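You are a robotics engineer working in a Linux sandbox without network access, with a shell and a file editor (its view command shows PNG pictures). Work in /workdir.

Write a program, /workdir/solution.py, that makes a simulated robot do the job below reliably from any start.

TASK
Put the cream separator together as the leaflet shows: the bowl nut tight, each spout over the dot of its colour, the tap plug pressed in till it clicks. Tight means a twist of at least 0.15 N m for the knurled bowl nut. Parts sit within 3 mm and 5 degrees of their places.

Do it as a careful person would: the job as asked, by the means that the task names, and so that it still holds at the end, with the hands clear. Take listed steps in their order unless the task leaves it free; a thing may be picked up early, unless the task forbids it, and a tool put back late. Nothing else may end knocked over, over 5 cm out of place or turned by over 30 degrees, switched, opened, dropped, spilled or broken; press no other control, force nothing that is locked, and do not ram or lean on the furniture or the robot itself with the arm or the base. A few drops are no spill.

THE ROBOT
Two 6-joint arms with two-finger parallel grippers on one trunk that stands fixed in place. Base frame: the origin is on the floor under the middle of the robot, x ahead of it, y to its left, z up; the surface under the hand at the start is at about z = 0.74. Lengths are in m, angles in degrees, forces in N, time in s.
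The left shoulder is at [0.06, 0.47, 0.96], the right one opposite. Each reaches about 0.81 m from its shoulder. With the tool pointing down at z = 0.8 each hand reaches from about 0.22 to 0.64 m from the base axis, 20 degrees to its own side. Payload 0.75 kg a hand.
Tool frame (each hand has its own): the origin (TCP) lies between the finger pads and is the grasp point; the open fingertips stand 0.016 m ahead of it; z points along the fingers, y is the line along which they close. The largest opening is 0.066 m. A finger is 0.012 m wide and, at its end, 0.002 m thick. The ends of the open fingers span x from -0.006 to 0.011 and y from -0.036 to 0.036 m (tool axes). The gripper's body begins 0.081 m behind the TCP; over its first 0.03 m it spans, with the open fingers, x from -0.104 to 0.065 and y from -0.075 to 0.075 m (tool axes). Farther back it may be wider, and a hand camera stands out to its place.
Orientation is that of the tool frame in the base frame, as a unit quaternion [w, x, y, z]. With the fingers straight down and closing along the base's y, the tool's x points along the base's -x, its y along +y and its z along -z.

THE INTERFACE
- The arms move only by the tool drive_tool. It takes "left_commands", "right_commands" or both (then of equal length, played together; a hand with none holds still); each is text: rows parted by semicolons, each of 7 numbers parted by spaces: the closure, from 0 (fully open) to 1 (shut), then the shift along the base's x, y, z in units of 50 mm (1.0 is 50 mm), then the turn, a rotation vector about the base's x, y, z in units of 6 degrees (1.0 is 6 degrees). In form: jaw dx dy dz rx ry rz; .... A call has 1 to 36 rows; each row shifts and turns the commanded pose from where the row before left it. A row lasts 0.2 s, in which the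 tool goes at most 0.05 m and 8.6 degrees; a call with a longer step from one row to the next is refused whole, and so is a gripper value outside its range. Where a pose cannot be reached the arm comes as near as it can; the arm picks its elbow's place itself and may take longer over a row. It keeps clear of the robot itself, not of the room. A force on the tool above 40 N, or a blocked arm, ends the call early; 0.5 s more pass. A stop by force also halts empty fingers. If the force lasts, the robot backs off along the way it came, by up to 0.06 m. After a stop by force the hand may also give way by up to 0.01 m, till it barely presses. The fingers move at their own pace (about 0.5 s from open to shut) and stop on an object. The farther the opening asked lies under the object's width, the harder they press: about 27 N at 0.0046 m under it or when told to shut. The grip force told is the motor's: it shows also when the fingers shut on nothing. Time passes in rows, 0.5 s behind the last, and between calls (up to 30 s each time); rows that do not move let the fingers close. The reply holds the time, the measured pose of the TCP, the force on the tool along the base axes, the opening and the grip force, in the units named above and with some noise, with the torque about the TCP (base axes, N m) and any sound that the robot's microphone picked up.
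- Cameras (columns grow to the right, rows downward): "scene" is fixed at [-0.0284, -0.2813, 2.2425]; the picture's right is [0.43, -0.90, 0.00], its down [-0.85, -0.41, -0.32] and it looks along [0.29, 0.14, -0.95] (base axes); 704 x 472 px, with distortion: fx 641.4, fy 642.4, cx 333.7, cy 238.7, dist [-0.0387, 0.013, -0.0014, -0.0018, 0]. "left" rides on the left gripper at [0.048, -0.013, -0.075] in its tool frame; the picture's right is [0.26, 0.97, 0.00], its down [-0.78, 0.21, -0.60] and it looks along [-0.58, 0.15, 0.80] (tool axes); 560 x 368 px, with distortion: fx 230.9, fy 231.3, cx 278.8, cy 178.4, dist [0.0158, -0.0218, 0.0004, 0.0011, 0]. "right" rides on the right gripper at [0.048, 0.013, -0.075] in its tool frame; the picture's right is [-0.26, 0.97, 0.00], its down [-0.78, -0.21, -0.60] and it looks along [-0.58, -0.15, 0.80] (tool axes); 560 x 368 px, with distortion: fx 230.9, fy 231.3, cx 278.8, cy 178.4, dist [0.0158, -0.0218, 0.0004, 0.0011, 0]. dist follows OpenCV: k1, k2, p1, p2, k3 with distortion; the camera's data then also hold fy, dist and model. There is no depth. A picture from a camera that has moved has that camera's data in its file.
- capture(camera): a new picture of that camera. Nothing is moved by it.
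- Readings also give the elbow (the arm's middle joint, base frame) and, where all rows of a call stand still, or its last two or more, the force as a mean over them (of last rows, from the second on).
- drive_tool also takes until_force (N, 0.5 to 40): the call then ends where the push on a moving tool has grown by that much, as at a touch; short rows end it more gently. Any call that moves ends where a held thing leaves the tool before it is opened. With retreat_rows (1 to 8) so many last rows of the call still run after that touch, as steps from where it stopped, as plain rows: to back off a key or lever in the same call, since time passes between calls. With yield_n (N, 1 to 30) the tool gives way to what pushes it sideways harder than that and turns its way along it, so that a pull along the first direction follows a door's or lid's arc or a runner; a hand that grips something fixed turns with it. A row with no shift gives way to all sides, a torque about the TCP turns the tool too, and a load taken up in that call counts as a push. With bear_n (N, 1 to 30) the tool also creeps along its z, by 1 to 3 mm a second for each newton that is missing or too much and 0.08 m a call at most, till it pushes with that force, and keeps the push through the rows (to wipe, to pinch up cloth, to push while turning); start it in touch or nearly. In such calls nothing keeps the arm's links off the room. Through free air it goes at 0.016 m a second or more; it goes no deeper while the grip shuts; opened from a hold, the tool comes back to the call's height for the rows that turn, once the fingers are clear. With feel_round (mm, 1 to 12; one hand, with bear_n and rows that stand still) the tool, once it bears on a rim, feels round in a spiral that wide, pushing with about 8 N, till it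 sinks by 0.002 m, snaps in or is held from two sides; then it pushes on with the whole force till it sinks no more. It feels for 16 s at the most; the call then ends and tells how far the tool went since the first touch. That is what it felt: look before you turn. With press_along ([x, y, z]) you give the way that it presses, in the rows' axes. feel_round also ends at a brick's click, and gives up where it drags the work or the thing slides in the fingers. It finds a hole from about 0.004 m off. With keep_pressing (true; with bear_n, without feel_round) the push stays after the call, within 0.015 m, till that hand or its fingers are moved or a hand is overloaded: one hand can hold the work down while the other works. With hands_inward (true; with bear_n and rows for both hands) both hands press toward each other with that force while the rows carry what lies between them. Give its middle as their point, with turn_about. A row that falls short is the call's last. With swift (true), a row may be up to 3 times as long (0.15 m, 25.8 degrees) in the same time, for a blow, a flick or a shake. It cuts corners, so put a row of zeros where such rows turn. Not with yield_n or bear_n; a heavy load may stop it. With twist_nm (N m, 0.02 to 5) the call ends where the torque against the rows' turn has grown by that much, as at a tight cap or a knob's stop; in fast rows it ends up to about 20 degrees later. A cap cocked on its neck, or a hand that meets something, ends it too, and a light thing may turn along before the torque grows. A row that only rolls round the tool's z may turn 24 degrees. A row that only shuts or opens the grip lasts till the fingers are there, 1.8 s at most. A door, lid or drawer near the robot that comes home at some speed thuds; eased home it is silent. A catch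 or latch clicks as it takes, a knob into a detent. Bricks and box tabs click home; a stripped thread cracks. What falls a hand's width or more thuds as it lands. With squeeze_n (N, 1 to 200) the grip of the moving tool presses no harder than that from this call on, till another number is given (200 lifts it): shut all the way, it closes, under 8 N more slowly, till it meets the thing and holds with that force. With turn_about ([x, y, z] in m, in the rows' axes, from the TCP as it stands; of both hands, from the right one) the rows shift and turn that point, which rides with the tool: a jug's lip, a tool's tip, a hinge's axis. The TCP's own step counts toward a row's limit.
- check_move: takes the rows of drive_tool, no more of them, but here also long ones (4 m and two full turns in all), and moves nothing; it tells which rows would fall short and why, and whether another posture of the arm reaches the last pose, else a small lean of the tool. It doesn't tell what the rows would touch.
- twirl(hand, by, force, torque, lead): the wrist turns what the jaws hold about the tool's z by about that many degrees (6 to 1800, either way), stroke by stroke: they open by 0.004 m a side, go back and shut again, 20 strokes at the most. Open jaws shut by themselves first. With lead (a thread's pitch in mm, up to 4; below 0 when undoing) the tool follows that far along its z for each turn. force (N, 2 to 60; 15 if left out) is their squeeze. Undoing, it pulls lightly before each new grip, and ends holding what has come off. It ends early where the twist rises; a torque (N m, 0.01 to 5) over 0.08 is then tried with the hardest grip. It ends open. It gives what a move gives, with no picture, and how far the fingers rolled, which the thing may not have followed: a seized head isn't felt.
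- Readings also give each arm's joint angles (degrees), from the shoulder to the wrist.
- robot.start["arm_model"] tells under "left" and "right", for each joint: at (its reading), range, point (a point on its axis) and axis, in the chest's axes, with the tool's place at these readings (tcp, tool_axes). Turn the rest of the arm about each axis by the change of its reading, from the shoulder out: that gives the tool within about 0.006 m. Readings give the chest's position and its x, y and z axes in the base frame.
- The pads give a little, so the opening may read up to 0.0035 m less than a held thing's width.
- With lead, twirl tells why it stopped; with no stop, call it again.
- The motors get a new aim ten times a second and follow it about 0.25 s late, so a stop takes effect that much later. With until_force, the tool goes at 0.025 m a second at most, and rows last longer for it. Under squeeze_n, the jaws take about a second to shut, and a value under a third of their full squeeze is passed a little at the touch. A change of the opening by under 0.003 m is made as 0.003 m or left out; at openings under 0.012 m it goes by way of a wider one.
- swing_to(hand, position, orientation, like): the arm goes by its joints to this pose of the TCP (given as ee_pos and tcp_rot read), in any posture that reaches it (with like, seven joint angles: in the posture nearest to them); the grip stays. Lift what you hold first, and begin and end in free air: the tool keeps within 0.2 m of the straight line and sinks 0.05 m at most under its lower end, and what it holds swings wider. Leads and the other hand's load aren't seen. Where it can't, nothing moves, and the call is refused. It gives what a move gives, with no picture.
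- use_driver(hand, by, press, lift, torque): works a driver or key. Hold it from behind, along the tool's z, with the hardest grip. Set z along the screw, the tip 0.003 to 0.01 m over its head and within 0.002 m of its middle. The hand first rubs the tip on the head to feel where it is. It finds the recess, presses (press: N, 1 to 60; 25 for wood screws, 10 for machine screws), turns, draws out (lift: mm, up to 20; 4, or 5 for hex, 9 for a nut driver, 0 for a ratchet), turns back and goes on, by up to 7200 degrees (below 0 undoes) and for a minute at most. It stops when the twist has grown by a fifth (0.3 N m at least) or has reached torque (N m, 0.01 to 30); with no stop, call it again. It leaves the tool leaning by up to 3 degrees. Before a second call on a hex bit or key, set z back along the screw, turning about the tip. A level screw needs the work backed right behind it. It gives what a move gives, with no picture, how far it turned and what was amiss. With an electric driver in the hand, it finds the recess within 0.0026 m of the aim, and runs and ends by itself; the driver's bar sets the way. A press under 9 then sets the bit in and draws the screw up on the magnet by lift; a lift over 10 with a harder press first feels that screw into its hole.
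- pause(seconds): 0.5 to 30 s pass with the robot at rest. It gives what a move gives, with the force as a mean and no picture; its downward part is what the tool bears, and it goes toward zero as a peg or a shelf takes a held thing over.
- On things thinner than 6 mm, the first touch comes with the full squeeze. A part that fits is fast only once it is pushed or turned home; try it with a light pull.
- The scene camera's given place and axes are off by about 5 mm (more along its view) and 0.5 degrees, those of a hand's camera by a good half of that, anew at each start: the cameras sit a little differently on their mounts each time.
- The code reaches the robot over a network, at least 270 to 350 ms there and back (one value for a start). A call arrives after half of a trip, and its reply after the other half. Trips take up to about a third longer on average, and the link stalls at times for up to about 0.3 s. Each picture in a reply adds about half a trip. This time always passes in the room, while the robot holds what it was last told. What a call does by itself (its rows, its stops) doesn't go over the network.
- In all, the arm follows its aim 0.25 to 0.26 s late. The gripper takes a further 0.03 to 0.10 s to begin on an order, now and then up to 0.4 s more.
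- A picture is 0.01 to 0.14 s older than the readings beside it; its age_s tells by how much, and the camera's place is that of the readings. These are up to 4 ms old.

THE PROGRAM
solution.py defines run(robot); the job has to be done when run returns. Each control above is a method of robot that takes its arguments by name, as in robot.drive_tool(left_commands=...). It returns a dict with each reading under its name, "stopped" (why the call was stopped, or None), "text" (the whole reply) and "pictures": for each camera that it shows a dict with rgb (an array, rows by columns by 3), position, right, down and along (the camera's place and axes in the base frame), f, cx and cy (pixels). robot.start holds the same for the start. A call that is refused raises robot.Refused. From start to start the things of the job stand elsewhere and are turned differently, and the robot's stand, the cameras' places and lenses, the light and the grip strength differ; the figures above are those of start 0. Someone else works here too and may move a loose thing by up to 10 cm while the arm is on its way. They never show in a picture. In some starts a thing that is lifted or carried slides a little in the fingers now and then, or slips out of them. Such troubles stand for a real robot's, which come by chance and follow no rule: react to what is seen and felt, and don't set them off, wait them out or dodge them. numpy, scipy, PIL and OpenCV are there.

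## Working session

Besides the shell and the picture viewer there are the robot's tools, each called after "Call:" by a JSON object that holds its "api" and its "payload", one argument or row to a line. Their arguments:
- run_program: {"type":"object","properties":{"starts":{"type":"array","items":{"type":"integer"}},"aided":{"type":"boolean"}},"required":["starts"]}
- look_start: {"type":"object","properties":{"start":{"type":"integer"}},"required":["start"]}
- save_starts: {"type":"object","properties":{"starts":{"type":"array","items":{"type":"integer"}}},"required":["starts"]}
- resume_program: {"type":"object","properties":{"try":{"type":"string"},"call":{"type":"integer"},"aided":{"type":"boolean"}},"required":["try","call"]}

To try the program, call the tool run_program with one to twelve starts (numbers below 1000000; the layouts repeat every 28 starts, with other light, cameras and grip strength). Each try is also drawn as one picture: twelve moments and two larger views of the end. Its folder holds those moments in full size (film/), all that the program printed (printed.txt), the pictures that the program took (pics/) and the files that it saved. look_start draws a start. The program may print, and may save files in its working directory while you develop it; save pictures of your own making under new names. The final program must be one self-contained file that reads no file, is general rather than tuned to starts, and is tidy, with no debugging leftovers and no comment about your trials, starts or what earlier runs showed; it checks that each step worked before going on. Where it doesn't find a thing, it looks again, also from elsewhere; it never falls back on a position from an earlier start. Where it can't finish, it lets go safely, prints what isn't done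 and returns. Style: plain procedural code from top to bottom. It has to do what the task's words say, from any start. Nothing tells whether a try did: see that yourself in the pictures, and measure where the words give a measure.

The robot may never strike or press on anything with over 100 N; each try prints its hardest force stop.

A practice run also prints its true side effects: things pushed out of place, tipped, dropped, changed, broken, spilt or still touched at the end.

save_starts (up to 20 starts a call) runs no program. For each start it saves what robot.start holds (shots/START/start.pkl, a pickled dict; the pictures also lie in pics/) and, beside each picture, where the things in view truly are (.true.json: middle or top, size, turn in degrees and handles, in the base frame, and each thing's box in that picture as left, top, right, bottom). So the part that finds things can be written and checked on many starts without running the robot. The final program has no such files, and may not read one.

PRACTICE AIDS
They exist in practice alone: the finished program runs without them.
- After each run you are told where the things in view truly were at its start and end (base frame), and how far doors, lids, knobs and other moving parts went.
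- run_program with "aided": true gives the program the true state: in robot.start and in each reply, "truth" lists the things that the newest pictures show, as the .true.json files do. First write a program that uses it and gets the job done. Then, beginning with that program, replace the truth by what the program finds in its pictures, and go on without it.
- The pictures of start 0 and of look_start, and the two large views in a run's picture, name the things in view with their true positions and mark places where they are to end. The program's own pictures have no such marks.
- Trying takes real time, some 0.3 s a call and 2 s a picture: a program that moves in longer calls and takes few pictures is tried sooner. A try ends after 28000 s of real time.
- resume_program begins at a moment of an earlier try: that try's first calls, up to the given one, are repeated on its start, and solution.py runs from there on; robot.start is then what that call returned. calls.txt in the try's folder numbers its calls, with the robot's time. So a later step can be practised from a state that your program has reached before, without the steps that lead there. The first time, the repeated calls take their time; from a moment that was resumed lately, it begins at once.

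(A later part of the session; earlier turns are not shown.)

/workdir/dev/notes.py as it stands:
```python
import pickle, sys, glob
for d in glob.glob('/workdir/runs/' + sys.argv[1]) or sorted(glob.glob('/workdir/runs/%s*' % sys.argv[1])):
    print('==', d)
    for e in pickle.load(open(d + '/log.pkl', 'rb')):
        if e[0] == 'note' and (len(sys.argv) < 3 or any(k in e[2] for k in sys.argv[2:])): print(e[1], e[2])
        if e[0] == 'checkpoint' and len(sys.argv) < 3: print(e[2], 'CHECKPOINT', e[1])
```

```bash
cd /workdir; cat src/k_handle.py
```

```text
# ---------------------------------------------------------------- taking and setting down


def adopt(name, parent):
    believe(name, invert(pose_of(parent)) @ pose_of(name), np.zeros(6), parent)


def holds(hand, grip):
    return 0.3 * grip.width < ARMS[hand]['width'] / MM < grip.width + 3


def sight(hand, name):
    """Measures how the part lies in the hand, and what shows of the machine behind it."""
    thing, view = THINGS[name], photograph(hand)
    pad = pad_point(thing['grip'])
    before = thing['T']  #dbg
    demand(holds(hand, thing['grip']), 'it has slipped out')
    loosen(name, np.r_[np.full(3, 0.7 * MM), np.full(3, 1 * DEG)], pad)
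    fit = fit_pose(view, name)
    if fit is not None and fit['quality'] > 0.9 * thing['clarity'] and fit['surprise'] < 20:
        fit = accept(view, name, fit, 0.45)
    else:
        fit = hunt(view, name, pad)
    demand(fit, 'it does not show in the hand')
    thing['clarity'] = fit['quality']
    fits = [track(view, other) for other in tower()]
    note('sight', name, fit['quality'], 'moved', difference(thing['T'], before) / np.repeat([MM, DEG], 3), [f and round(float(f['quality']), 2) for f in fits], 'w', ARMS[hand]['width'] / MM)  #dbg


def missing():
    return [name for name in SEATS if name in THINGS and THINGS[name]['lost']]


def track_lying_plug(view):
    """Measures the plug as it rests on the table or the plate, whichever way round it fits better."""
    centre, axis, trials = footprint('plug')[0], pose_of('plug')[:3, 2], []
    for yaw in np.arctan2(axis[1], axis[0]) + np.array([0, np.pi]):
        T = lying_plug(centre, yaw)
        for _ in range(2):
            believe('plug', T, loose_spread('plug', 4))
            fit = fit_pose(view, 'plug')
            if fit:
                step = STATE['P'] @ predict(view, 'plug')[1].T @ fit['pull']
                T = nudged(T, step[THINGS['plug']['slot']])
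                T = lying_plug(carry(T, 41 * MM * UP), np.arctan2(T[1, 2], T[0, 2]))
        trials.append((fit['quality'] - 0.05 * len(trials) if fit else 0, T))
    note('plug ways', [round(float(t[0]), 2) for t in trials])  #dbg
    believe('plug', max(trials, key=lambda trial: trial[0])[1], loose_spread('plug', 3))
    return track(view, 'plug', 0.36)


def look_at(hand, name):
    """Measures a part that is about to be gripped, or finds it gone."""
    view = photograph(hand)
    track_neighbours(view, name)
    loosen(name, loose_spread(THINGS[name]['kind'], 2))
    before = pose_of(name)  #dbg
    fit = track_lying_plug(view) if name == 'plug' and not mounted(name) else track(view, name)
    note('take look', name, fit and fit['quality'], difference(pose_of(name), before) / np.repeat([MM, DEG], 3))  #dbg
    THINGS[name]['lost'] = not fit
    demand(not missing(), 'a part is no longer where it was')


def draw_out(hand, rise):
    """Moves what the hand holds sideways, where something overhangs it."""
    T, balls, best = shifted(tool_pose(hand), 6 * MM * UP), moving_balls(hand), (-np.inf, None)
    for slide in [np.zeros(3)] + [size * way[:3, 0] for size in (0.03, 0.06) for way in TURNS[::2]]:
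        parts = np.linspace(0.2, 1, 5)[:, None]
        poses = [shifted(T, shift) for shift in np.r_[parts * slide, slide + parts * rise * UP]]
        if all(within_limits(readings_for(hand, pose)) for pose in poses):
            merit = np.minimum(gaps(poses, balls), 4 * MM).sum() - 0.08 * np.linalg.norm(slide)
            best = max(best, (merit, slide), key=lambda choice: choice[0])
    if np.any(best[1]):
        note('draw out', best[1] / MM)  #dbg
        glide(hand, T, 0.006)
        glide(hand, shifted(T, best[1]), 0.006)


def take(name, plan):
    """Looks at a part from near by, grips it and lifts it."""
    hand, grip, thing = plan['hand'], plan['grip'], THINGS[name]
    pad, T = pad_point(grip), pose_of(name) @ plan['pick']
    loose = not mounted(name)
    rise = 0.05 if loose else (SEATS[name].clear - SEATS[name].home) * MM
    ARMS[hand]['jaw'] = 1 - grip.opening * MM / OPENING
    make_way(hand, [backed(T, 0.055), T, shifted(T, rise * UP)])
    travel(hand, backed(T, 0.055))
    look_at(hand, name)
    glide(hand, backed(pose_of(name) @ plan['pick'], 0.025))
    look_at(hand, name)
    T = pose_of(name) @ plan['pick']
    settle(hand, backed(T, 0.025), pad, 2.5 * MM, 4 * MM)
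    glide(hand, T, 0.008)
    settle(hand, T, pad, 1.3 * MM, 1.3 * MM)
    amiss = carry(T, pad) - carry(tool_pose(hand), pad)  #dbg
    set_jaw(hand, 0)
    note('closed', amiss / MM, 'after', (carry(T, pad) - carry(tool_pose(hand), pad)) / MM, 'width', ARMS[hand]['width'] / MM, ARMS[hand]['squeeze'])  #dbg
    thing.update(grip=grip, clarity=np.inf, origin=pose_of(name) if loose else thing['origin'])
    adopt(name, hand)
    demand(holds(hand, grip), 'the grip missed it')
    gripped = carry(plan['pick'], pad)
    place = carry(thing['T'], gripped) * [1, 0, 1]
    if name == 'plug':
        axis = thing['T'][:3, 2]
        swing = np.cross(axis, [0, -np.sign(axis[1]), 0])
        thing['T'][:3, :3] = turn(swing / (np.linalg.norm(swing) + 1e-9) * np.arcsin(abs(axis[1]))) @ thing['T'][:3, :3]
    thing['T'][:3, 3] = place - thing['T'][:3, :3] @ gripped
    if name in DOTS:
        loosen_turn(name, 4 * DEG, pad)
        loosen_turn(name, 3 * DEG, thing['T'][:3, 3])
    if name == 'plug' and loose:
        draw_out(hand, rise)
    glide(hand, shifted(tool_pose(hand), rise * UP), 0.01)


def tool_for(name, goal, place):
    """The tool's pose that brings the held part to a goal, about as planned."""
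    in_hand = THINGS[name]['T']
    M = place[:3, :3] @ in_hand[:3, :3]
    yaw = 0 if name in DOTS else np.arctan2(M[1, 0] - M[0, 1], M[0, 0] + M[1, 1])
    return goal @ frame(R=about_z(yaw)) @ invert(in_hand)


def sink(hand, T):
    """Goes down slowly to a pose, making up for any sideways error first."""
    level = shifted(T, (tool_pose(hand)[2, 3] - T[2, 3]) * UP)
    move(hand, line(hand, level)[-1:] + line(hand, T, 0.004, level), free=False)


def way_off(name, T, parent):
    """Where the hand goes when it has let go at a pose: back along its fingers, or from a rim up till it is clear."""
    rise = max(45, (SEATS[name].clear - SEATS[name].release) * (parent == 'stand')) * MM
    return shifted(T, rise * UP) if THINGS[name]['grip'].radius else backed(T, 0.05)


def let_go(name, parent):
    hand = THINGS[name]['parent']
    adopt(name, parent)
    set_jaw(hand, THINGS[name]['grip'].release * MM)
    glide(hand, way_off(name, tool_pose(hand), parent), 0.01)


def put(name, plan):
    """Brings the held part over the machine and lowers it. Where it meets an edge, it goes up, is aimed afresh and pushed a little harder."""
    hand, grip, seat = plan['hand'], plan['grip'], SEATS[name]
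    watcher = other_hand(hand)
    over = lambda height: tool_for(name, seat_of(name, height), plan['place'])
    sight(hand, name)
    make_way(hand, [over(seat.clear + 6)])
    travel(hand, over(seat.clear + 6))
    sight(hand, name)
    busy = [over(height) for height in np.linspace(seat.release, seat.clear, 5)] + [way_off(name, over(seat.release), 'stand')]
    face_seat(watcher, name, busy)
    watch(watcher, name)
    if seat.clear - seat.entry > 25:
        glide(hand, over(seat.clear))
    if name in DOTS:
        glide(hand, over(seat.entry + 12))
        seek_pipe([watcher], name)
        face_seat(watcher, name, busy)
    for attempt in range(10):
        firmer = min(attempt, 4)
        first = max(seat.entry - 4 - firmer, seat.release)
        glide(hand, over(seat.entry + 4), 0.008)
        if name == 'plug' and not attempt:
            set_jaw(hand, 0, 4)
            note('soft', ARMS[hand]['width'] / MM, ARMS[hand]['squeeze'])  #dbg
        if attempt % 3 == 0 or name == 'plug':
            sight(hand, name)
        watch(watcher, name)
        for height in np.linspace(first, seat.release, int(np.ceil((first - seat.release) / 12)) + 1):
            sink(hand, over(height))
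            note('down to', height - seat.home, difference(pose_of(name), seat_of(name))[:3] / MM, STATE['reply'][hand + '_contact_force'])  #dbg
            if misfit(name)[1] + seat.home > height + 2.5 + firmer / 2:
                break
        demand(holds(hand, grip), 'it has slipped out')
        if name == 'plug':
            sight(hand, name)
        loosen(name, np.r_[np.full(3, 0.4 * MM), np.full(3, 0.7 * DEG)], pad_point(grip))
        watch(watcher, name)
        off, above, tilt, turned = misfit(name)
        fingers_free = name != 'ring' or above + seat.home > seat.release - 1.3
        if above + seat.home < seat.release + 2.5 and fingers_free and off < seat.slack and tilt < 3 and abs(turned) < 2 + attempt:
            return
    raise RuntimeError('it does not go in')


def set_down(name, goal, place):
    """Sets the held part down on the table."""
    hand = THINGS[name]['parent']
    over = lambda height: tool_for(name, shifted(goal, height * UP), place)
    make_way(hand, [over(0.05), over(0)])
    travel(hand, over(0.05))
    track_neighbours(photograph(hand))
    glide(hand, over(8 * MM))
    sink(hand, over(0))
    relax(hand)
    let_go(name, None)
    believe(name, goal, loose_spread(THINGS[name]['kind'], 3))


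def put_back(name):
    """Takes the held part up and back to where it came from or, if there is no way there, to an empty place."""
    thing = THINGS[name]
    hand, off = thing['parent'], pose_of(name)[:3, 3] - seat_of(name, SEATS[name].clear + 6)[:3, 3]
    if np.hypot(*off[:2]) < 0.03 and off[2] < 0:
        glide(hand, shifted(tool_pose(hand), -off[2] * UP), 0.008)
    places = [way @ invert(thing['T']) for way in (TURNS[:1] if name in DOTS else TURNS)]
    for goal in [thing['origin']] + resting_places(name):
        costs = visit_costs(hand, [name], [goal @ place for place in places], 0.05, thing['grip'].release * MM)
        over = shifted(goal @ places[costs.argmin()], 0.05 * UP)
        if (goal is thing['origin'] or costs.min() < np.inf) and readings_for(hand, over) is not None:
            make_way(hand, [over])
            if arch(hand, readings_for(hand, over), 300)[1] < 20 * MM:
                return set_down(name, goal, places[costs.argmin()])
    raise RuntimeError('there is no place to set down the ' + name)


def foreseen(name, plan, *arguments):
    """Makes a plan for a part as things will stand when all that goes before it is home."""
    earlier = list(SEATS)[:list(SEATS).index(name)]
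    waiting = {other: THINGS[other]['T'] for other in earlier if known(other) and not mounted(other)}
    for other in waiting:
        THINGS[other]['T'] = seat_of(other)
    holds = plan(name, *arguments)
    for other, T in waiting.items():
        THINGS[other]['T'] = T
    return holds


def homing(name):
    """The holds that can bring a part home."""
    seat = SEATS[name]
    return placing(name, all_holds(THINGS[name]['kind']), seat_of(name, seat.release), (seat.clear - seat.release) * MM)


def free_spots(name):
    """Empty places on the table, first those that both hands reach best."""
    spots = table_grid(0.02).reshape(-1, 3)
    spots = spots[(spots[:, 0] > 0.245) & (np.abs(spots - pose_of('stand')[:3, 3]) < [0.22, 0.4, 1]).all(1)]
    radius = 0.055 if name == 'plug' else 0.125 if name in DOTS else footprint(name)[1] + 0.015
    angles = np.arange(16) * np.pi / 8
    probes = np.concatenate([np.c_[r * np.cos(angles), r * np.sin(angles), np.full(16, z), np.zeros(16)]
                             for r in (0.1 * radius, 0.55 * radius, radius) for z in (0.006, 0.03, 0.06)])
    spots = spots[gaps([frame(spot) for spot in spots], probes, [name]) > 5.5 * MM]
    chosen = []
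    for spot in sorted(spots, key=lambda spot: max(np.linalg.norm(spot - shoulder(hand)) for hand in SIDE)):
        if all(np.linalg.norm(spot - other) > 0.055 for other in chosen):
            chosen.append(spot)
    return chosen


def resting_places(name):
    """Poses in which a part could be left on the table, or on the rack where it came from."""
    goals = [THINGS[name]['origin']] if THINGS[name]['kind'] in RACK_LEVEL and 'origin' in THINGS[name] else []
    for spot, yaw in itertools.product(free_spots(name), np.arange(6) * np.pi / 3 if name == 'plug' or name in DOTS else [0]):
        goals.append(lying_plug(spot, yaw) if name == 'plug' else frame(spot, about_z(yaw)))
    return goals


def plan_relay(name, homeward, limit):
    """A move to a place on the table from which a part goes home more easily, if there is one."""
    picks, best = picking(name, all_holds(THINGS[name]['kind']), pose_of(name)), None
    for goal in resting_places(name) if picks else ():
        onward = foreseen(name, picking, homeward, goal, limit - picks[0]['cost'] / 2 - 0.5)
        moves = onward and placing(name, picks, goal, 0.05, 2 * (limit - onward[0]['cost']))
        if moves:
            best, limit = dict(moves[0], goal=goal), onward[0]['cost'] + moves[0]['cost'] / 2
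            best['onward'] = onward[0]['cost'], onward[0]['hand'][0], onward[0]['tilt']  #dbg
    return best


def move_aside(name, plan):
    take(name, plan)
    THINGS[name]['origin'] = plan['goal']
    sight(plan['hand'], name)
    set_down(name, plan['goal'], plan['place'])


def plan_shove():
    """A push with shut fingertips on the collar or the head of the lying plug, after which it is easier to grip."""
    ends, best = carry(pose_of('plug'), np.outer([16, 73], UP) * MM), {'cost': np.inf}
    balls = thing_balls('plug', frame())
    for end, radius in (0, 7.6 * MM), (1, 12 * MM):
        leans, spot = [], ends[end] - 0.3 * radius * UP
        for hand, tilt, aside, roll in itertools.product(SIDE, range(10, 61, 10), range(-60, 61, 15), TURNS):
            R = leaning(np.arctan2(*(spot - shoulder(hand))[1::-1]) + aside * DEG, tilt * DEG) @ roll[:3, :3]
            T = frame(spot - R @ [PAD_X, 0, FINGERTIP[2]], R)
            if posture_cost(readings_for(hand, T)) < 8 and gaps([T], hand_balls(0), ['plug'])[0] > -2 * MM:
                leans.append((hand, T))
        for way, length, aside in itertools.product(TURNS, (0.035, 0.06), (0, -0.9 * radius, 0.9 * radius)):
            moved, stops = ends.copy(), [way[:3, :3] @ [along, aside, 0] for along in (-radius - 8 * MM, 0, length - radius)]
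            moved[end] += length * way[:3, 0]
            yaw = np.arctan2(*(moved[1] - moved[0])[1::-1])
            goal = lying_plug(moved[end] + (25, -32)[end] * MM * about_z(yaw)[:, 0], yaw)
            by_shoulder = end and way[:3, 0] @ pose_of('plug')[:3, 2] > 0.95
            if bool(aside) != by_shoulder or gaps([goal], balls, ['plug'])[0] < -4 * MM:
                continue
            cost, hand, T = min(((max(visit_costs(hand, ['plug'] * (step > 0), [shifted(T, stop)], 0, 0)[0] for step, stop in enumerate(stops)), hand, T)
                                 for hand, T in leans), key=lambda choice: choice[0], default=(np.inf, None, None))
            if cost < best['cost']:
                freedom = gaps([shifted(goal, 0.03 * UP)], balls, ['plug'])[0]
                cost += min([hold['cost'] for hold in picking('plug', all_holds('plug'), goal, 15)] + [20 - freedom / (5 * MM)])
                note('shove option', end, way[:2, 0], length, hand, cost, freedom / MM)  #dbg
                best = min(best, {'cost': cost, 'hand': hand, 'poses': [shifted(T, stop) for stop in stops], 'goal': goal}, key=lambda plan: plan['cost'])
    return 'hand' in best and best


def shove_plug(plan):
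    """Pushes the plug out of a corner where no grip reaches it, and finds it again."""
    hand, (start, _, end) = plan['hand'], plan['poses']
    note('push', hand, plan['cost'], (end[:3, 3] - start[:3, 3]) / MM, start[:3, 2] * 100)  #dbg
    ARMS[hand]['jaw'] = 1.0
    make_way(hand, [backed(start, 0.05), start, end])
    travel(hand, backed(start, 0.05))
    track_neighbours(photograph(hand), 'plug')
    glide(hand, start, 0.008)
    settle(hand, start, FINGERTIP, 2 * MM, 1.5 * MM)
    believe('plug', plan['goal'], np.zeros(6))
    THINGS['plug']['lost'] = True
    glide(hand, end, 0.003)
    glide(hand, backed(end, 0.05), 0.008)
    demand(search('plug'), 'the plug is nowhere to be seen')


def bring_within_reach(name):
    """Moves a part to another place on the table if it is hard to bring home from where it lies."""
    homeward = foreseen(name, homing)
    for _ in range(4):
        direct = min((hold['cost'] for hold in foreseen(name, picking, homeward, pose_of(name))), default=np.inf)
        plan = homeward and direct > homeward[0]['cost'] + 4 and plan_relay(name, homeward, direct - 1)
        if plan:
            note('relay', name, plan['hand'], plan['tilt'], plan['grip'].height, plan['cost'], plan['onward'], plan['goal'][:3, 3] / MM)  #dbg
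            move_aside(name, plan)
        shove = not plan and direct == np.inf and name == 'plug' and plan_shove()
        if not shove:
            return
        shove_plug(shove)
```

```bash
cd /workdir; cat src/l_check.py src/n_job.py src/z_run.py
```

```text
# ---------------------------------------------------------------- checking and setting right

FORK = 0.04


def is_home(name, height):
    """Whether a part sits in its place. Till it is pressed, the plug stands loosely in the tap."""
    off, above, tilt, _ = misfit(name, height)
    limits = {'ring': (2.6, 2.6, 2.3), 'float': (2.8, 4, 5), 'plug': (4, 6, 9)}.get(name, (2.8, 2, 3))
    return mounted(name) and (np.abs([off, above, tilt]) < limits).all()


def inspect(name, hands=('left', 'right'), height=None):
    """Measures a part that has been let go on the machine, from both sides where there is any doubt; is it home?"""
    below = pose_of(SEATS[name].onto)
    T = frame(below[:3, 3], turn(np.cross(pose_of('stand')[:3, 2], below[:3, 2]))) @ frame(-below[:3, 3]) @ seat_of(name, height)
    believe(name, invert(pose_of('stand')) @ T, spread_of(1.5, 1.5, 1.5, 4 if name in DOTS else 0), 'stand')
    loosen_cups()
    seen = False
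    for hand in hands:
        face_seat(hand, name)
        view = view_machine(hand, name)
        fit = name in DOTS and fit_pipe(view, name, 0.55) or track(view, name, 0.55) or hunt(view, name, THINGS[name]['T'][:3, 3], 0.45, 4, 6)
        seen = seen or fit is not None
        note('inspect', hand[0], name, fit and fit['quality'], view['fits'], misfit(name))  #dbg
        if seen and is_home(name, height):
            break
    THINGS[name]['lost'] = not seen
    return is_home(name, height)


def fit_pipe(view, name, least=0.4):
    """Measures a spout with its turn, helped by its colour where it has swung far; None if the pipe does not show."""
    thing, start = THINGS[name], THINGS[name]['T']
    loosen_turn(name, 3 * DEG, start[:3, 3])
    swung, sureness = pipe_yaw(view, name, pose_of(name), 100)
    for yaw in [swung, 0] if sureness > 0.55 else [0]:
        thing['T'] = start @ frame(R=about_z(yaw))
        fit = fit_pose(view, name)
        note('pipe', view['hand'][0], name, yaw / DEG, float(sureness), fit and (round(float(fit['quality']), 2), len(fit['outlying']), round(float(fit['outlying'].sum()), 1)))  #dbg
        if fit and len(fit['outlying']) > 14 and fit['outlying'].mean() > 0.5 and accept(view, name, fit, least):
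            note('turned', name, misfit(name))  #dbg
            return fit


def see_pipe(hand, name):
    return fit_pipe(view_machine(hand, name), name)


def seek_pipe(hands, name):
    """Measures a spout's turn from where the hands are, else from wherever its pipe shows best."""
    for hand, reach in itertools.product(hands, (None, 0.03, 0.11)):
        if reach:
            take_post(hand, carry(pose_of(name), [0.06, 0, 0.03]), reach, lambda view: pipe_merit(view, name))
        if pipe_merit(blank_view(hand, ARMS[hand]['q'], ARMS[hand]['width']), name) > 4.7 and see_pipe(hand, name):
            return True
    return False


def measure_spout(name):
    """How many degrees a spout is off its dot. It is looked at first from the side that it points to."""
    demand(seek_pipe(sorted(SIDE, key=lambda hand: -SIDE[hand] * DOTS[name][1]), name), 'the pipe of the %s does not show' % name)
    return misfit(name)[3]


def orbit(hand, axis, grip, start, end, drop=0.0, pace=8 * DEG, **options):
    """Leads a grip round an upright axis from one angle to another."""
    parts = eased(int(abs(end - start) / pace) + 2)
    path = [readings_for(hand, axis @ frame(-part * drop * UP, about_z(start + part * (end - start))) @ grip) for part in parts]
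    demand(all(q is not None for q in path), 'the arm cannot reach there')
    return follow(hand, path, **options)


def turn_spout(name, goal):
    """Straddles a spout's pipe with open fingers and pushes it with one of them toward an angle from its dot."""
    axis, turned, best = seat_of(name), misfit(name)[3] * DEG, (np.inf,)
    for hand, tilt, aside, step in itertools.product(SIDE, range(0, 81, 10), np.array([0, -25, 25]) * DEG, (40 * DEG, 15 * DEG)):
        R = leaning(np.pi + aside, tilt * DEG)
        fork = frame(carry(SHAPES[name][1]['place'], 0.104 * UP) - R @ [PAD_X, 0, 8 * MM], R)
        play = np.sign(turned) * (FORK / 2 * np.cos(aside) - 9 * MM * abs(np.sin(aside)) - 7 * MM) / 0.11
        end = turned - np.clip(turned - goal, -step, step)
        poses = [axis @ frame(R=about_z(yaw)) @ fork for yaw in np.linspace(turned, end - play, 3)]
        cost = visit_costs(hand, [name], poses, 0.005, FORK).max() + abs(aside) / (15 * DEG) + abs(end - goal) / (10 * DEG)
        best = min(best, (cost, hand, fork, end, play), key=lambda choice: choice[0])
    demand(best[0] < np.inf, 'no hand reaches the pipe of the ' + name)
    _, hand, fork, end, play = best
    T = axis @ frame(R=about_z(turned)) @ fork
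    note('turn spout', name, hand, turned / DEG, end / DEG, play / DEG, best[0])  #dbg
    ARMS[hand]['jaw'] = 1 - FORK / OPENING
    make_way(hand, [backed(T, 0.045), T, axis @ frame(R=about_z(end - play)) @ fork])
    travel(hand, backed(T, 0.045))
    see_pipe(hand, name)
    axis, turned = seat_of(name), misfit(name)[3] * DEG
    glide(hand, axis @ frame(R=about_z(turned)) @ fork, 0.008)
    start, stop = turned, end - play
    for _ in range(3):
        reply = orbit(hand, axis, fork, start, stop, 0, 2 * DEG, free=False)
        demand(not reply['stopped'], reply['stopped'])
        THINGS[name]['T'] = THINGS[name]['T'] @ frame(R=about_z(end - misfit(name)[3] * DEG))
        loosen_cups()
        short = end - misfit(name)[3] * DEG if see_pipe(hand, name) else 0
        if not 1.5 * DEG < -short * np.sign(play) < 8 * DEG:
            break
        start, stop = stop, stop + short
    orbit(hand, axis, fork, stop, stop + 0.7 * play, 0, 2 * DEG, free=False)
    glide(hand, backed(tool_pose(hand), 0.045), 0.01)


def set_spouts():
    """Turns the spouts that are on the machine over their dots. The lower one takes the upper one along."""
    for attempt in range(8):
        turns = {name: measure_spout(name) for name in DOTS if mounted(name)}
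        astray = [name for name in turns if abs(turns[name]) > 3.4 + 0.1 * attempt]
        if not astray:
            return
        apart = turns['blue spout'] - list(turns.values())[-1]
        turn_spout(astray[0], apart / 2 * DEG if abs(apart) < 4 and 'blue spout' in astray else 0)
        demand(inspect(list(filter(mounted, CUPS))[-1]), 'a cup has jumped out of its seat')
    raise RuntimeError('a spout stays off its dot')


def clicked():
    return 'snap' in STATE['heard'] or 'click' in STATE['heard']


def press_plug():
    """Presses on the plug's head with shut fingertips, harder by steps and keeping it upright, till it clicks."""
    if clicked():
        return
    believe('plug', invert(pose_of('stand')) @ seat_of('plug'), spread_of(0.8, 1, 1.5), 'stand')
    head, best = lambda: carry(pose_of('plug'), 0.082 * UP), (np.inf,)
    for hand, tilt, aside in itertools.product(SIDE, range(10, 61, 10), np.array([0, -20, 20]) * DEG):
        R = leaning(np.arctan2(*(head() - shoulder(hand))[1::-1]) + aside, tilt * DEG)
        cost = visit_costs(hand, ['plug'], [frame(head() - R @ FINGERTIP, R)], 0.03, 0)[0] + (tilt / 40) ** 2 + abs(aside) / (20 * DEG)
        best = min(best, (cost, hand, R), key=lambda choice: choice[0])
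    demand(best[0] < np.inf, 'no hand reaches the plug')
    _, hand, R = best
    over = lambda height: frame(head() + height * UP - R @ FINGERTIP, R)
    note('press with', hand, best[0], float(np.arccos(-R[2, 2]) / DEG))  #dbg
    ARMS[hand]['jaw'] = 1.0
    make_way(hand, [over(0.03), over(0)])
    travel(hand, over(0.03))
    demand(track(view_machine(hand, 'plug'), 'plug'), 'the plug does not stand in the tap')
    glide(hand, over(6 * MM), 0.008)
    settle(hand, over(6 * MM), FINGERTIP, 2 * MM, 3 * MM)
    sink(hand, over(0))
    q, touch, shift = ARMS[hand]['q'], carry(tool_pose(hand), FINGERTIP), np.zeros(3)
    for force in range(5, 58, 4):
        reply = press(hand, q, touch, force, shift)
        drift = carry(tool_pose(hand), FINGERTIP) - touch
        note('press', force, drift / MM, reply[hand + '_contact_force'], reply['stopped'], STATE['heard'])  #dbg
        if reply['stopped'] or clicked() or np.abs(drift).max() > 10 * MM:
            break
        shift -= 0.7 * drift * [1, 1, 0]
    lift_off(hand)
    demand(clicked(), 'the plug does not click')
    demand(inspect('tank'), 'a cup has jumped out of its seat')


# ---------------------------------------------------------------- the job

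def find_missing():
    for name in missing():
        demand(search(name), 'the %s is nowhere to be seen' % name)


def fit_part(name):
    """One try at bringing a part home from where it is."""
    if (name not in THINGS or THINGS[name]['parent'] == 'stand') and inspect(name):
        return
    find_missing()
    if not mounted(name):
        bring_within_reach(name)
    plans = picking(name, homing(name), pose_of(name))
    demand(plans, 'no hand can bring it home')
    plan = plans[0]
    note('plan', name, plan['hand'], int(plan['tilt']), plan['cost'])  #dbg
    forget_load(name)
    take(name, plan)
    if name == 'plug':
        STATE['heard'] = ''
    put(name, plan)
    let_go(name, 'stand')
    demand(inspect(name, (other_hand(plan['hand']), plan['hand'])), 'it does not sit right')
    if name == 'hood':
        for inner in filter(mounted, DISCS + ['top disc', 'ring']):
            del THINGS[inner]


def forget_load(name):
    """The float rides in the chamber and the plug in the tank; they are looked for again when those are back."""
    load = {'chamber': 'float', 'tank': 'plug'}.get(name)
    if load in THINGS and THINGS[load]['parent'] == 'stand':
        del THINGS[load]


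def take_off(name):
    """Takes a cup off the machine and back to its place on the table."""
    forget_load(name)
    goal = THINGS[name]['origin']
    plans = placing(name, picking(name, all_holds(name), pose_of(name)), goal, 0.05)
    demand(plans, 'no hand can take off the ' + name)
    note('take off', name, plans[0]['hand'], plans[0]['cost'])  #dbg
    move_aside(name, dict(plans[0], goal=goal))


def mend_stack(fitted):
    """Where a cup has jumped out of its seat, takes off what lies on it and builds up again."""
    cups = [name for name in CUPS if name in fitted]
    on_machine = lambda name: THINGS[name]['parent'] == 'stand'
    if not cups or on_machine(cups[-1]) and inspect(cups[-1]):
        return
    first = next((name for name in cups if not (on_machine(name) and inspect(name))), cups[-1])
    note('MEND from', first)  #dbg
    upper = list(filter(on_machine, CUPS[CUPS.index(first) + 1:]))
    for name in upper:
        inspect(name)
    for name in filter(mounted, reversed(upper)):
        take_off(name)
    for name in fitted[fitted.index(first):]:
        fit_part(name)


def lay_out_plug():
    """The cups will be in the way later, so a plug that lies badly is moved before they go on."""
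    find_missing()
    bring_within_reach('plug')


def draw_back(hand):
    """Opens an empty hand a little and takes it out of any tight place."""
    if arm_room(hand, [ARMS[hand]['q']])[0] < 15 * MM or ARMS[hand]['jaw'] == 1:
        set_jaw(hand, max(ARMS[hand]['width'] + 0.012, 0.02))
        T = tool_pose(hand)
        ways = [line(hand, goal, 0.008) for goal in (backed(T, 0.06), shifted(T, 0.06 * UP))]
        move(hand, max(filter(None, ways), key=lambda way: np.minimum(arm_room(hand, way), 10 * MM).mean(), default=None))


def free_hands():
    """Empties the hands after a try that went wrong."""
    for hand in SIDE:
        relax(hand)
    for hand in sorted(SIDE, key=lambda hand: -tool_pose(hand)[2, 3]):
        name = held_by(hand)
        if name and holds(hand, THINGS[name]['grip']):
            put_back(name)
            continue
        if name:
            over_machine = np.linalg.norm((pose_of(name) - pose_of('stand'))[:2, 3]) < 0.04
            adopt(name, 'stand' if over_machine else None)
            THINGS[name]['lost'] = True
        draw_back(hand)


def persist(step, names, fitted):
    """Does a step; where that goes wrong, it frees the hands, sees to the parts fitted so far and tries again."""
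    for attempt in range(6):
        try:
            if attempt:
                free_hands()
                mend_stack(fitted)
            return step(*names)
        except Exception as error:
            trouble = error
            import traceback; note('TROUBLE', step.__name__, names, str(error), '' if isinstance(error, RuntimeError) else traceback.format_exc()); print(step.__name__, *names, error)  #dbg
            photograph('left'); photograph('right')  #dbg
    raise trouble


def steps():
    """The job in the leaflet's order: what each step is to achieve, the step and its part."""
    for name in SEATS:
        if name == 'blue spout':
            yield 'bring the plug within reach', lay_out_plug, ()
        yield 'fit the ' + name, fit_part, (name,)
        if name == 'nut':
            yield 'tighten the nut', tighten, ()
        if name == 'plug':
            yield 'press in the plug', press_plug, ()
        if name in DOTS or name == 'plug':
            yield 'set the spouts over their dots', set_spouts, ()


def run(robot):
    start_up(robot)
    to_do, fitted = [('find the parts', survey, ())] + list(steps()), []
    try:
        while to_do:
            _, step, names = to_do[0]
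            persist(step, names, fitted)
            fitted += names
            to_do.pop(0)
    except Exception as trouble:
        print('Stopped: %s. Not done: %s.' % (trouble, ', '.join(dict.fromkeys(aim for aim, _, _ in to_do))))
    for clear_away, arguments in (free_hands, ()), (park, ('right',)), (park, ('left',)):
        try:
            clear_away(*arguments)
        except Exception as trouble:
            print('The hands may not be clear: %s.' % trouble)
```

```bash
cd /workdir; cat dev/n.sh dev/tr.py dev/showc.py; echo ------; cat dev/t56.py | head -50; echo -----; OMP_NUM_THREADS=1 python dev/t56.py 029 2>&1 | head -70
```

```text
#!/bin/bash
# n.sh RUN [from_call to_call] : notes without the survey
python /workdir/dev/notes.py $1 | grep -v '^[0-9]* find ' | awk -v a=${2:-0} -v b=${3:-99999} '$1=="=="||($1>=a&&$1<=b)' | sed 's/np.float64//g; s/  */ /g; s/\[ /[/g' | cut -c1-${W:-190}
# tr.py RUN from to hand keys : readings and truth per drive reply
import pickle, sys
import numpy as np
np.set_printoptions(precision=1, suppress=True, linewidth=200)
L = pickle.load(open('/workdir/runs/%s/log.pkl' % sys.argv[1], 'rb'))
a, b, hand = int(sys.argv[2]), int(sys.argv[3]), sys.argv[4]
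keys = sys.argv[5].split(',')
for e in L:
    if e[0] == 'reply':
        r = e[1]
        if a <= r.get('call', -1) <= b:
            T = ['%s %.0f %.0f %.0f y%d t%d' % (k, *(1000 * np.array(t[:3])), t[3], t[4]) for k in keys for n, t in (r.get('true') or {}).items() if k in n]
            print(r['call'], np.array(r[hand + '_ee_pos']) * 1000, 'F', np.round(r[hand + '_contact_force']).astype(int), 'w%.0f' % (1000 * r[hand + '_gripper_width']), (r.get('stopped') or '')[:30], r.get('heard') or '', '|', '; '.join(T))
# showc.py RUN call,call,... [cols scale raw]  pictures by call number
exec(open('/workdir/dev/lib.py').read())
L=load_log(sys.argv[1]+'*'); idx=[i for i,e in enumerate(L) if e[0]=='picture']
if ':' in sys.argv[2]: a,b=map(int,sys.argv[2].split(':')); calls=range(a,b+1)
else: calls=[int(a) for a in sys.argv[2].split(',')]
cols=int(sys.argv[3]) if len(sys.argv)>3 else 3; scale=float(sys.argv[4]) if len(sys.argv)>4 else 1
ims=[]
for k,i in enumerate(idx):
    e=L[i]
    if e[5] in calls:
        fits=[f[2] for f in L[i+1:(idx+[len(L)])[k+1]] if f[0]=='fit' and f[2]][:14]
        ims.append(draw({'rgb':e[2]['rgb']},[] if 'raw' in sys.argv else fits,scale,0.6,f'c{e[5]} {e[1][0]}'))
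mont(ims,cols,'/workdir/tmp/m.png')
------
# stack disturbances by step
import sys, glob, pickle, numpy as np
for d in sorted(glob.glob('/workdir/runs/%s_*' % sys.argv[1])):
    L = pickle.load(open(d + '/log.pkl', 'rb')); last = {}; out = []; step = ''; sub = ''
    for e in L:
        if e[0] == 'note':
            w = e[2].split()
            if w[0] == 'plan': step = w[1][:4]; sub = ''
            if w[0] == 'press': step = 'PRESS'
            if w[:2] == ['turn', 'spout']: step = 'TURN' + w[2][0]
            if w[0] == 'take' and w[1] == 'off': step = 'off' + w[2][:4]
            if w[0] == 'DONE': step = 'after'
        if e[0] == 'reply' and e[1].get('true'):
            ev = []
            for k, s in (('skim milk spout', 'b'), ('cream spout', 'y'), ('milk tank', 't')):
                t = e[1]['true'].get(k)
                if t and k in last and abs(t[2] - last[k][2]) < 0.012 and t[2] < {'b': 0.833, 'y': 0.884, 't': 0.956}[s] and t[2] > {'b': 0.82, 'y': 0.87, 't': 0.93}[s]:
                    dy = (t[3] - last[k][3] + 180) % 360 - 180
                    if s != 't' and abs(dy) >= 3 and step != 'TURN' + s: ev.append('%s%+d' % (s, dy))
                    if t[4] >= 3 > last[k][4]: ev.append('%s^%d' % (s, t[4]))
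                if t: last[k] = t
            if ev: out.append('%d %s %s' % (e[1]['call'], step, ','.join(ev)))
    print(d[-2:], ' | '.join(out)[:420])
-----
28 234 offtank b+6,y+5
29 255 offcham y-3 | 272 offyell y-3
30 
31 
34 
35 
36 248 offyell b-21,y-4
37 
38 198 offtank b+45,y+49
39 
40 
55 
```

```bash
cd /workdir; cat src/b_arm.py src/j_watch.py
```

```text
# ---------------------------------------------------------------- moving the arms

OPENING = 0.066
STICK = np.array([0.03, 0.10, 0.05, 0.08, 0.08, 0.15]) * DEG
STIFFNESS = np.array([100, 400, 430, 12, 57, 11.5])


def demand(condition, trouble):
    if not condition:
        raise RuntimeError(trouble)


def take_readings(reply):
    for hand, arm in ARMS.items():
        q = np.delete(reply[hand + '_joint angles'], 2) * DEG
        q[[0, 3, 5]] *= -SIDE[hand]
        tcp = forward(hand, q)[:3, 3]
        J = jacobian(hand, q, tcp)[:3]
        arm['q'] = q + J.T @ np.linalg.solve(J @ J.T + 0.03 * np.eye(3), reply[hand + '_ee_pos'] - tcp)
        arm['width'] = reply[hand + '_gripper_width']
        arm['squeeze'] = reply[hand + '_grip_force']  #dbg
        arm['borne'] = reply[hand + '_contact_force'][2]
    STATE['heard'] += reply.get('heard') or ''
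    STATE['reply'] = reply  #dbg
    record('reply', dict({k: v for k, v in reply.items() if k not in ('pictures', 'truth', 'arm_model', 'text')}, call=CALLS[0], true=brief(reply.get('truth'))), {h: (a['q'], a.get('aim'), a.get('way')) for h, a in ARMS.items()})  #dbg
    return reply


def lead(hand, q, way):
    """How far each motor's aim lies from its joint while that moves this way, by sag and friction."""
    load = gravity_levers(hand, q)
    friction = np.array([0.14, 0.40 + 0.95 * abs(load[1]), 0.42, 0.14, 0.22, 0.14])
    return (way * friction - load * [0, 1.6, 0.45, 0.3, 0.35, 0]) * DEG


def send(hand, aims, **options):
    """Plays motor aims, one row each; a step too long for a row is split. A stop brings both arms to rest."""
    arm, rows = ARMS[hand], []
    last = forward(hand, arm['aim'])
    for aim in aims:
        pose = forward(hand, aim)
        step = difference(pose, last)
        count = int(max(np.linalg.norm(step[:3]) / 0.049, np.linalg.norm(step[3:]) / (8.5 * DEG))) + 1
        row = np.r_[arm['jaw'], step[:3] / 0.05 / count, step[3:] / (6 * DEG) / count]
        rows += [' '.join('%.5f' % value for value in row)] * count
        last, arm['aim'] = pose, aim
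    for first in range(0, len(rows), 36):
        reply = take_readings(STATE['robot'].drive_tool(**{hand + '_commands': '; '.join(rows[first:first + 36])}, **options))
        if reply['stopped']:
            for stopped, arm in ARMS.items():
                arm.update(way=np.zeros(6), aim=arm['q'] + lead(stopped, arm['q'], np.zeros(6)))
            break
    return reply


def follow(hand, path, rest=1, free=True, **options):
    """Leads the joints along a path. A move in free air also shows where the aim has drifted to."""
    arm = ARMS[hand]
    held, aim, way, aims = arm['q'], arm['aim'], arm['way'], []
    moved, trust = np.zeros(6, bool), min(0.3 + np.abs(path[-1] - held).max() / (40 * DEG), 0.7)
    for q in path:
        moving = np.abs(q - held) > STICK
        new_way = np.where(moving, np.sign(q - held), way)
        ahead = lead(hand, q, new_way)
        if not aims and new_way[1] != way[1]:
            aims.append(np.where(moving, held + ahead, aim))
        held, aim, way = np.where(moving, q, held), np.where(moving, q + ahead, aim), new_way
        moved |= moving
        aims.append(aim)
    arm['way'] = way
    reply = send(hand, aims + [aim] * rest, **options)
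    if free and not reply['stopped']:
        arm['aim'] = arm['aim'] + trust * moved * (arm['q'] - held)
    return reply


# ---------------------------------------------------------------- watching the machine

# What a part goes onto; how high over the table its foot is when it is home, when it clears the machine,
# when it begins to fit and when it is let go; and how far off centre it may then be. All in mm.
Seat = collections.namedtuple('Seat', 'onto home clear entry release slack')
SEATS = {'base': Seat('stand', 88, 126, 112, 90.5, 2.5), 'ring': Seat('base', 92.8, 187, 99, 98, 1.2),
         **{name: Seat('base', 98 + 4 * index, 187, 151, 110 + 4 * index, 3) for index, name in enumerate(DISCS)},
         'top disc': Seat('base', 122, 187, 151, 130, 3), 'hood': Seat('base', 97.8, 187, 128, 100.5, 2.5),
         'nut': Seat('base', 173, 189, 177, 176.2, 1.1), 'blue spout': Seat('stand', 89, 190, 97, 93.5, 2.5),
         'yellow spout': Seat('blue spout', 139, 190, 147, 148.5, 1.1), 'chamber': Seat('yellow spout', 173, 194, 181, 182, 1.1),
         'float': Seat('chamber', 184, 230, 190, 187, 1.8), 'tank': Seat('chamber', 211, 234, 219, 220.5, 1.1),
         'plug': Seat('tank', 223, 305, 237, 229, 2.5)}
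CUPS = ['blue spout', 'yellow spout', 'chamber', 'tank']


def seat_of(name, height=None):
    """A part's pose when it is home, or straight above that. The cups have play and are kept toward the spindle."""
    stand, seat = pose_of('stand'), SEATS[name]
    below = pose_of(seat.onto)[:3, 3]
    rise = (seat.home if height is None else height) - (SEATS[seat.onto].home if seat.onto in SEATS else 0)
    inward = np.clip(stand[:2, 3] - below[:2], -0.4 * MM, 0.4 * MM) * (name in CUPS)
    yaw = np.arctan2(DOTS[name][1], DOTS[name][0]) if name in DOTS else 0
    return frame(below + np.r_[inward, rise * MM], stand[:3, :3] @ about_z(yaw))


def misfit(name, height=None):
    """How far a part is from home: sideways and upward in mm, tilted and turned in degrees."""
    T = invert(seat_of(name, height)) @ pose_of(name)
    turned = np.arctan2(T[1, 0], T[0, 0]) if name in DOTS else 0
    return np.array([np.hypot(*T[:2, 3]) / MM, T[2, 3] / MM, np.arccos(min(T[2, 2], 1)) / DEG, turned / DEG])


def mounted(name):
    return known(name) and THINGS[name]['parent'] == 'stand'


def tower():
    """The stand and those parts on it that may still show."""
    parts = [name for name in SEATS if mounted(name)]
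    cups = [name for name in parts if SEATS[name].onto not in ('stand', 'base') or name in DOTS]
    return ['stand'] + (cups if len(cups) > 1 else [name for name in parts if name == 'base' or name in parts[-2:]])


def shown_edges(view, name, T):
    """The edge points of a thing at the pose T that a view would show, in the thing's own frame."""
    seen = invert(camera_pose(view)) @ T
    points = visible_edges(view, THINGS[name]['kind'], seen, 8.0)[0]
    return points[uncovered(view, name, carry(seen, points))]


def pipe_merit(view, name, T=None):
    points = shown_edges(view, name, pose_of(name) if T is None else T)
    return np.log((np.hypot(points[:, 0], points[:, 1]) > 0.08).sum() + 2) + 0.5 * np.log(len(points) + 5)


def seat_merit(view, name):
    """How much a view shows of a part's seat, of the machine below it and of the spouts' pipes."""
    below = sum(len(shown_edges(view, part, pose_of(part))) for part in tower() if part != name)
    pipes = sum(pipe_merit(view, spout) for spout in DOTS if mounted(spout))
    pipes += 2 * pipe_merit(view, name, seat_of(name, SEATS[name].entry)) if name in DOTS else 0
    return np.log(len(shown_edges(view, name, seat_of(name))) + 5) + 0.6 * np.log(below + 20) + 0.2 * pipes


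def take_post(hand, middle, size, merit, busy=()):
    """Sends a hand where its view of a place has most merit, clear of the other hand and its poses of work."""
    other = other_hand(hand)
    busy_joints = [ARMS[other]['q']] + [q for q in (readings_for(other, T) for T in busy) if q is not None]
    ahead = np.arctan2(*(middle - shoulder(hand))[1::-1])
    posts = [tool_pose(hand)] if ARMS[hand]['jaw'] == 0 else []
    stays, ARMS[hand]['jaw'], choices = len(posts), 0.0, []
    for distance, tilt, azimuth in itertools.product((0.17, 0.23), (42, 26, 10, 58), (0, -25, 25, -55, 55)):
        R = leaning(ahead + azimuth * DEG, tilt * DEG)
        posts.append(frame(middle - R @ carry(camera_mount(hand), (distance + size) * np.array([0, -0.24, 0.97])), R))
    for index, T in enumerate(posts):
        if index - stays in (15, 20) and len(choices) > 4:
            break
        q = readings_for(hand, T)
        if posture_cost(q) < np.inf and arm_room(hand, [q])[0] > 0.02 and arms_apart(hand, [q], busy_joints)[0] > 0.026:
            view = blank_view(hand, q)
            view['other_hand'] = (busy[0] if busy else tool_pose(other)), view['other_hand'][1]
            choices.append((merit(view) - 0.15 * posture_cost(q) + 0.35 * (index < stays), index))
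    for _, index in sorted(choices, reverse=True):
        if index < stays:
            return
        if arch(hand, readings_for(hand, posts[index]))[1] < 6 * MM:
            note('post', hand, index, len(choices))  #dbg
            return travel(hand, posts[index])
    note('no post', hand)  #dbg
    park(hand)


def face_seat(hand, name, busy=()):
    size = max(footprint(name)[1], footprint(SEATS[name].onto)[1])
    take_post(hand, seat_of(name)[:3, 3] + 0.02 * UP, size, lambda view: seat_merit(view, name), busy)


def loosen(name, spread, pivot=None):
    """Allows for a thing having shifted by so much, and turned about a point, since it was last seen."""
    thing = THINGS[name]
    steps = np.eye(6) if pivot is None else step_twists(np.eye(3), pivot - thing['T'][:3, 3])
    STATE['P'][np.ix_(thing['slot'], thing['slot'])] += steps * np.square(spread) @ steps.T


def loosen_turn(name, angle, pivot):
    """Allows for a held thing having swung about a line through a point, along its own axis."""
    thing = THINGS[name]
    step = step_twists(np.eye(3), pivot - thing['T'][:3, 3])[:, 3:] @ thing['T'][:3, 2] * angle
    STATE['P'][np.ix_(thing['slot'], thing['slot'])] += np.outer(step, step)


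def loosen_cups():
    """Whatever touches the cups may slide them within their play and spin them."""
    for level, name in enumerate(filter(mounted, CUPS), 1):
        loosen(name, spread_of(0.45 * np.sqrt(level), 0.1, 0.1, 3 if name in DOTS else 0))


def hunt(view, name, pivot, least=0.45, shift=3, tip=4):
    """Fits a thing that may have shifted and tipped about a point by more than a single fit would find."""
    thing, start = THINGS[name], THINGS[name]['T']
    steps = step_twists(np.eye(3), pivot - start[:3, 3]) * np.repeat([shift * MM, tip * DEG], 3)
    loosen(name, np.repeat([1.2 * MM, 1.5 * DEG], 3), pivot)
    best = -np.inf, start
    for index, guess in enumerate(np.random.default_rng(0).normal(size=(60, 6)) @ steps.T):
        thing['T'] = nudged(start, guess) if index % 3 == 2 or 0 < index < 20 else nudged(best[1], 0.5 * guess * (index > 0))
        fit = fit_pose(view, name)
        if fit is not None and fit['shown'] > 0.2:
            T = thing['T'] @ invert(fit['prior']) @ fit['T']
            strayed = np.linalg.norm(np.linalg.solve(steps, difference(T, start)))
            best = max(best, (fit['quality'] - 0.015 * strayed, T), key=lambda trial: trial[0])
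    thing['T'] = best[1] if best[0] > least - 0.03 else start
    loosen(name, np.repeat([2 * MM, 2 * DEG], 3), pivot)
    return track(view, name, least, 1)


def view_machine(hand, skip=None):
    """Takes a picture and measures in it what shows of the machine."""
    view = photograph(hand)
    fits = [track(view, name) for name in tower() if name != skip]
    view['fits'] = [f and round(float(f['quality']), 2) for f in fits]  #dbg
    return view


def watch(hand, name):
    """Measures a part against the machine in one picture."""
    before = misfit(name)  #dbg
    view = view_machine(hand, name)
    fit = fit_pose(view, name)
    if fit and fit['count'] > 100 and fit['quality'] < 0.4:
        fit = hunt(view, name, THINGS[name]['T'][:3, 3], 0.5, 5)
        note('watch hunts', fit and fit['quality'])  #dbg
    else:
        fit = accept(view, name, fit, 0.4)
    note('watch', hand[0], name, fit and fit['quality'], view['fits'], before, misfit(name))  #dbg
```

```bash
cd /workdir; W=170 dev/n.sh 029_start40 | head -60; cat runs/029_start40/calls.txt | tail -n 32 | cut -c1-150
```

```text
== /workdir/runs/029_start40
26 leaflet 0.60 [232.2 273.4 -0. ]
26 dots -0.75 3.02
26 leaflet 0.61 [231.1 271. -0.1]
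26 plug score 0.91 [482.5 -42.5 753.6] [-0.5 -0.8 0.2]
26 CHECKPOINT survey
26 relay plug left -70 43 8.90 ((3.1017003045336047), 'l', 70) [590.4 84.6 746.3]
28 plug ways [0.36, 0.4]
28 take look plug 0.44 [-40.3 -65.3 10.9 11.9 20.3 177.8]
30 plug ways [0.29, 0.3]
30 take look plug None [39.4 69.8 -10.8 -12. -20.5 -178.2]
30 TROUBLE lay_out_plug () a part is no longer where it was 
38 search plug left [380. 100. 1000.]
38 plug score 0.93 [482.5 -37.5 753.6] [-0.6 -0.8 0.2]
38 found plug [506.9 -5.8 744.7]
38 relay plug left -70 43 6.75 ((3.088612731188702), 'l', 70) [590.4 84.6 746.3]
40 plug ways [0.6, 0.32]
40 take look plug 0.60 [-0.4 0.9 -0.6 -0. 0. 1. ]
42 plug ways [0.62, 0.29]
42 take look plug 0.60 [0. 0.3 0.4 0.4 -0.3 0.2]
45 closed [0.5 0. 0.5] after [2.3 -5.2 3.1] width 27.60 0.00
45 TROUBLE lay_out_plug () the grip missed it 
47 CRASH Traceback (most recent call last):
26 45.8 s capture
27 81.5 s drive_tool
28 81.8 s capture
29 87.2 s drive_tool
30 87.5 s capture
31 88.3 s capture
32 88.8 s capture
33 90.3 s drive_tool
34 91.5 s drive_tool
35 93.0 s drive_tool
36 96.3 s drive_tool
37 104.8 s drive_tool
38 105.1 s capture
39 135.6 s drive_tool
40 136.0 s capture
41 138.4 s drive_tool
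42 138.7 s capture
43 141.2 s drive_tool
44 142.5 s drive_tool
45 143.9 s drive_tool
46 144.2 s capture
47 144.8 s capture
48 146.2 s drive_tool
49 147.5 s drive_tool
50 150.1 s drive_tool
51 150.4 s capture
52 152.9 s drive_tool
53 155.0 s drive_tool
54 156.2 s drive_tool
55 157.7 s drive_tool
56 160.3 s drive_tool
57 166.1 s drive_tool
```

```bash
cd /workdir; W=170 dev/n.sh 029_start28 | grep -n -E 'TROUBLE|DONE|plan|MEND|press' | head -60; ls runs/029_start28; cat runs/029_start28/printed.txt | head
```

```text
7:26 DONE bring the plug within reach 
9:26 plan blue spout right 20 0.68
27:49 DONE fit the blue spout [('skim milk ', [0.387, -0.074], [0.829, 0.887], 125.0, 0)]
29:49 plan yellow spout right 20 0.92
50:76 TROUBLE fit_part ('yellow spout',) it does not sit right 
63:86 plan yellow spout right 25 0.38
81:110 DONE fit the yellow spout [('skim milk ', [0.387, -0.074], [0.829, 0.887], 126.0, 0), ('cream spou', [0.388, -0.126], [0.879, 0.921], -125.0, 0)]
83:110 plan chamber right 20 0.49
98:133 DONE fit the chamber [('skim milk ', [0.387, -0.074], [0.829, 0.887], 126.0, 0), ('cream spou', [0.388, -0.126], [0.879, 0.921], -125.0, 0), ('float cham', [0.406, -0
100:133 plan float left 35 3.66
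113:156 DONE fit the float [('float cham', [0.406, -0.1], [0.913, 0.959], -25.0, 0), ('milk float', [0.407, -0.1], [0.924, 0.95], -130.0, 0)]
115:156 plan tank right 25 0.47
131:181 DONE fit the tank [('skim milk ', [0.387, -0.074], [0.829, 0.887], 126.0, 0), ('cream spou', [0.388, -0.126], [0.879, 0.921], -125.0, 0), ('milk tank', [0.406, -0.1],
133:181 plan plug right 40 2.87
152:216 DONE fit the plug [('milk tank', [0.406, -0.1], [0.951, 1.031], 168.0, 0)]
154:216 press with right 0.69 20.00
155:221 press 5 [0.4 -0.6 -0.6] [6.7, 6.3, 15.0] None 
156:222 press 9 [-0.8 -0.9 -1. ] [-4.9, -5.0, 8.6] None 
157:223 press 13 [-0.9 -1.5 -1.6] [-4.8, -7.3, 6.4] None snap
159:225 DONE press in the plug 
160:225 CHECKPOINT 7 press in the plug
161:225 plan offtank
168:242 plan offchamber
176:260 plan offyellow spout
186:278 plan yellow spout right 20 0.94
202:302 DONE refit yellow spout [('skim milk ', [0.384, -0.075], [0.829, 0.887], 131.0, 0), ('cream spou', [0.387, -0.126], [0.879, 0.921], -125.0, 0), ('float cham', [0.466,
203:302 plan chamber right 20 0.50
216:323 DONE refit chamber [('skim milk ', [0.384, -0.075], [0.829, 0.887], 131.0, 0), ('cream spou', [0.387, -0.126], [0.879, 0.921], -124.0, 0), ('float cham', [0.406, -0.1
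217:323 plan tank right 25 0.47
235:350 DONE refit tank [('skim milk ', [0.384, -0.076], [0.829, 0.887], 131.0, 0), ('cream spou', [0.388, -0.126], [0.879, 0.921], -124.0, 0), ('float cham', [0.405, -0.1], 
calls.txt
film
film.png
log.pkl
pics
printed.txt
solution.py
fit_part yellow spout it does not sit right
```

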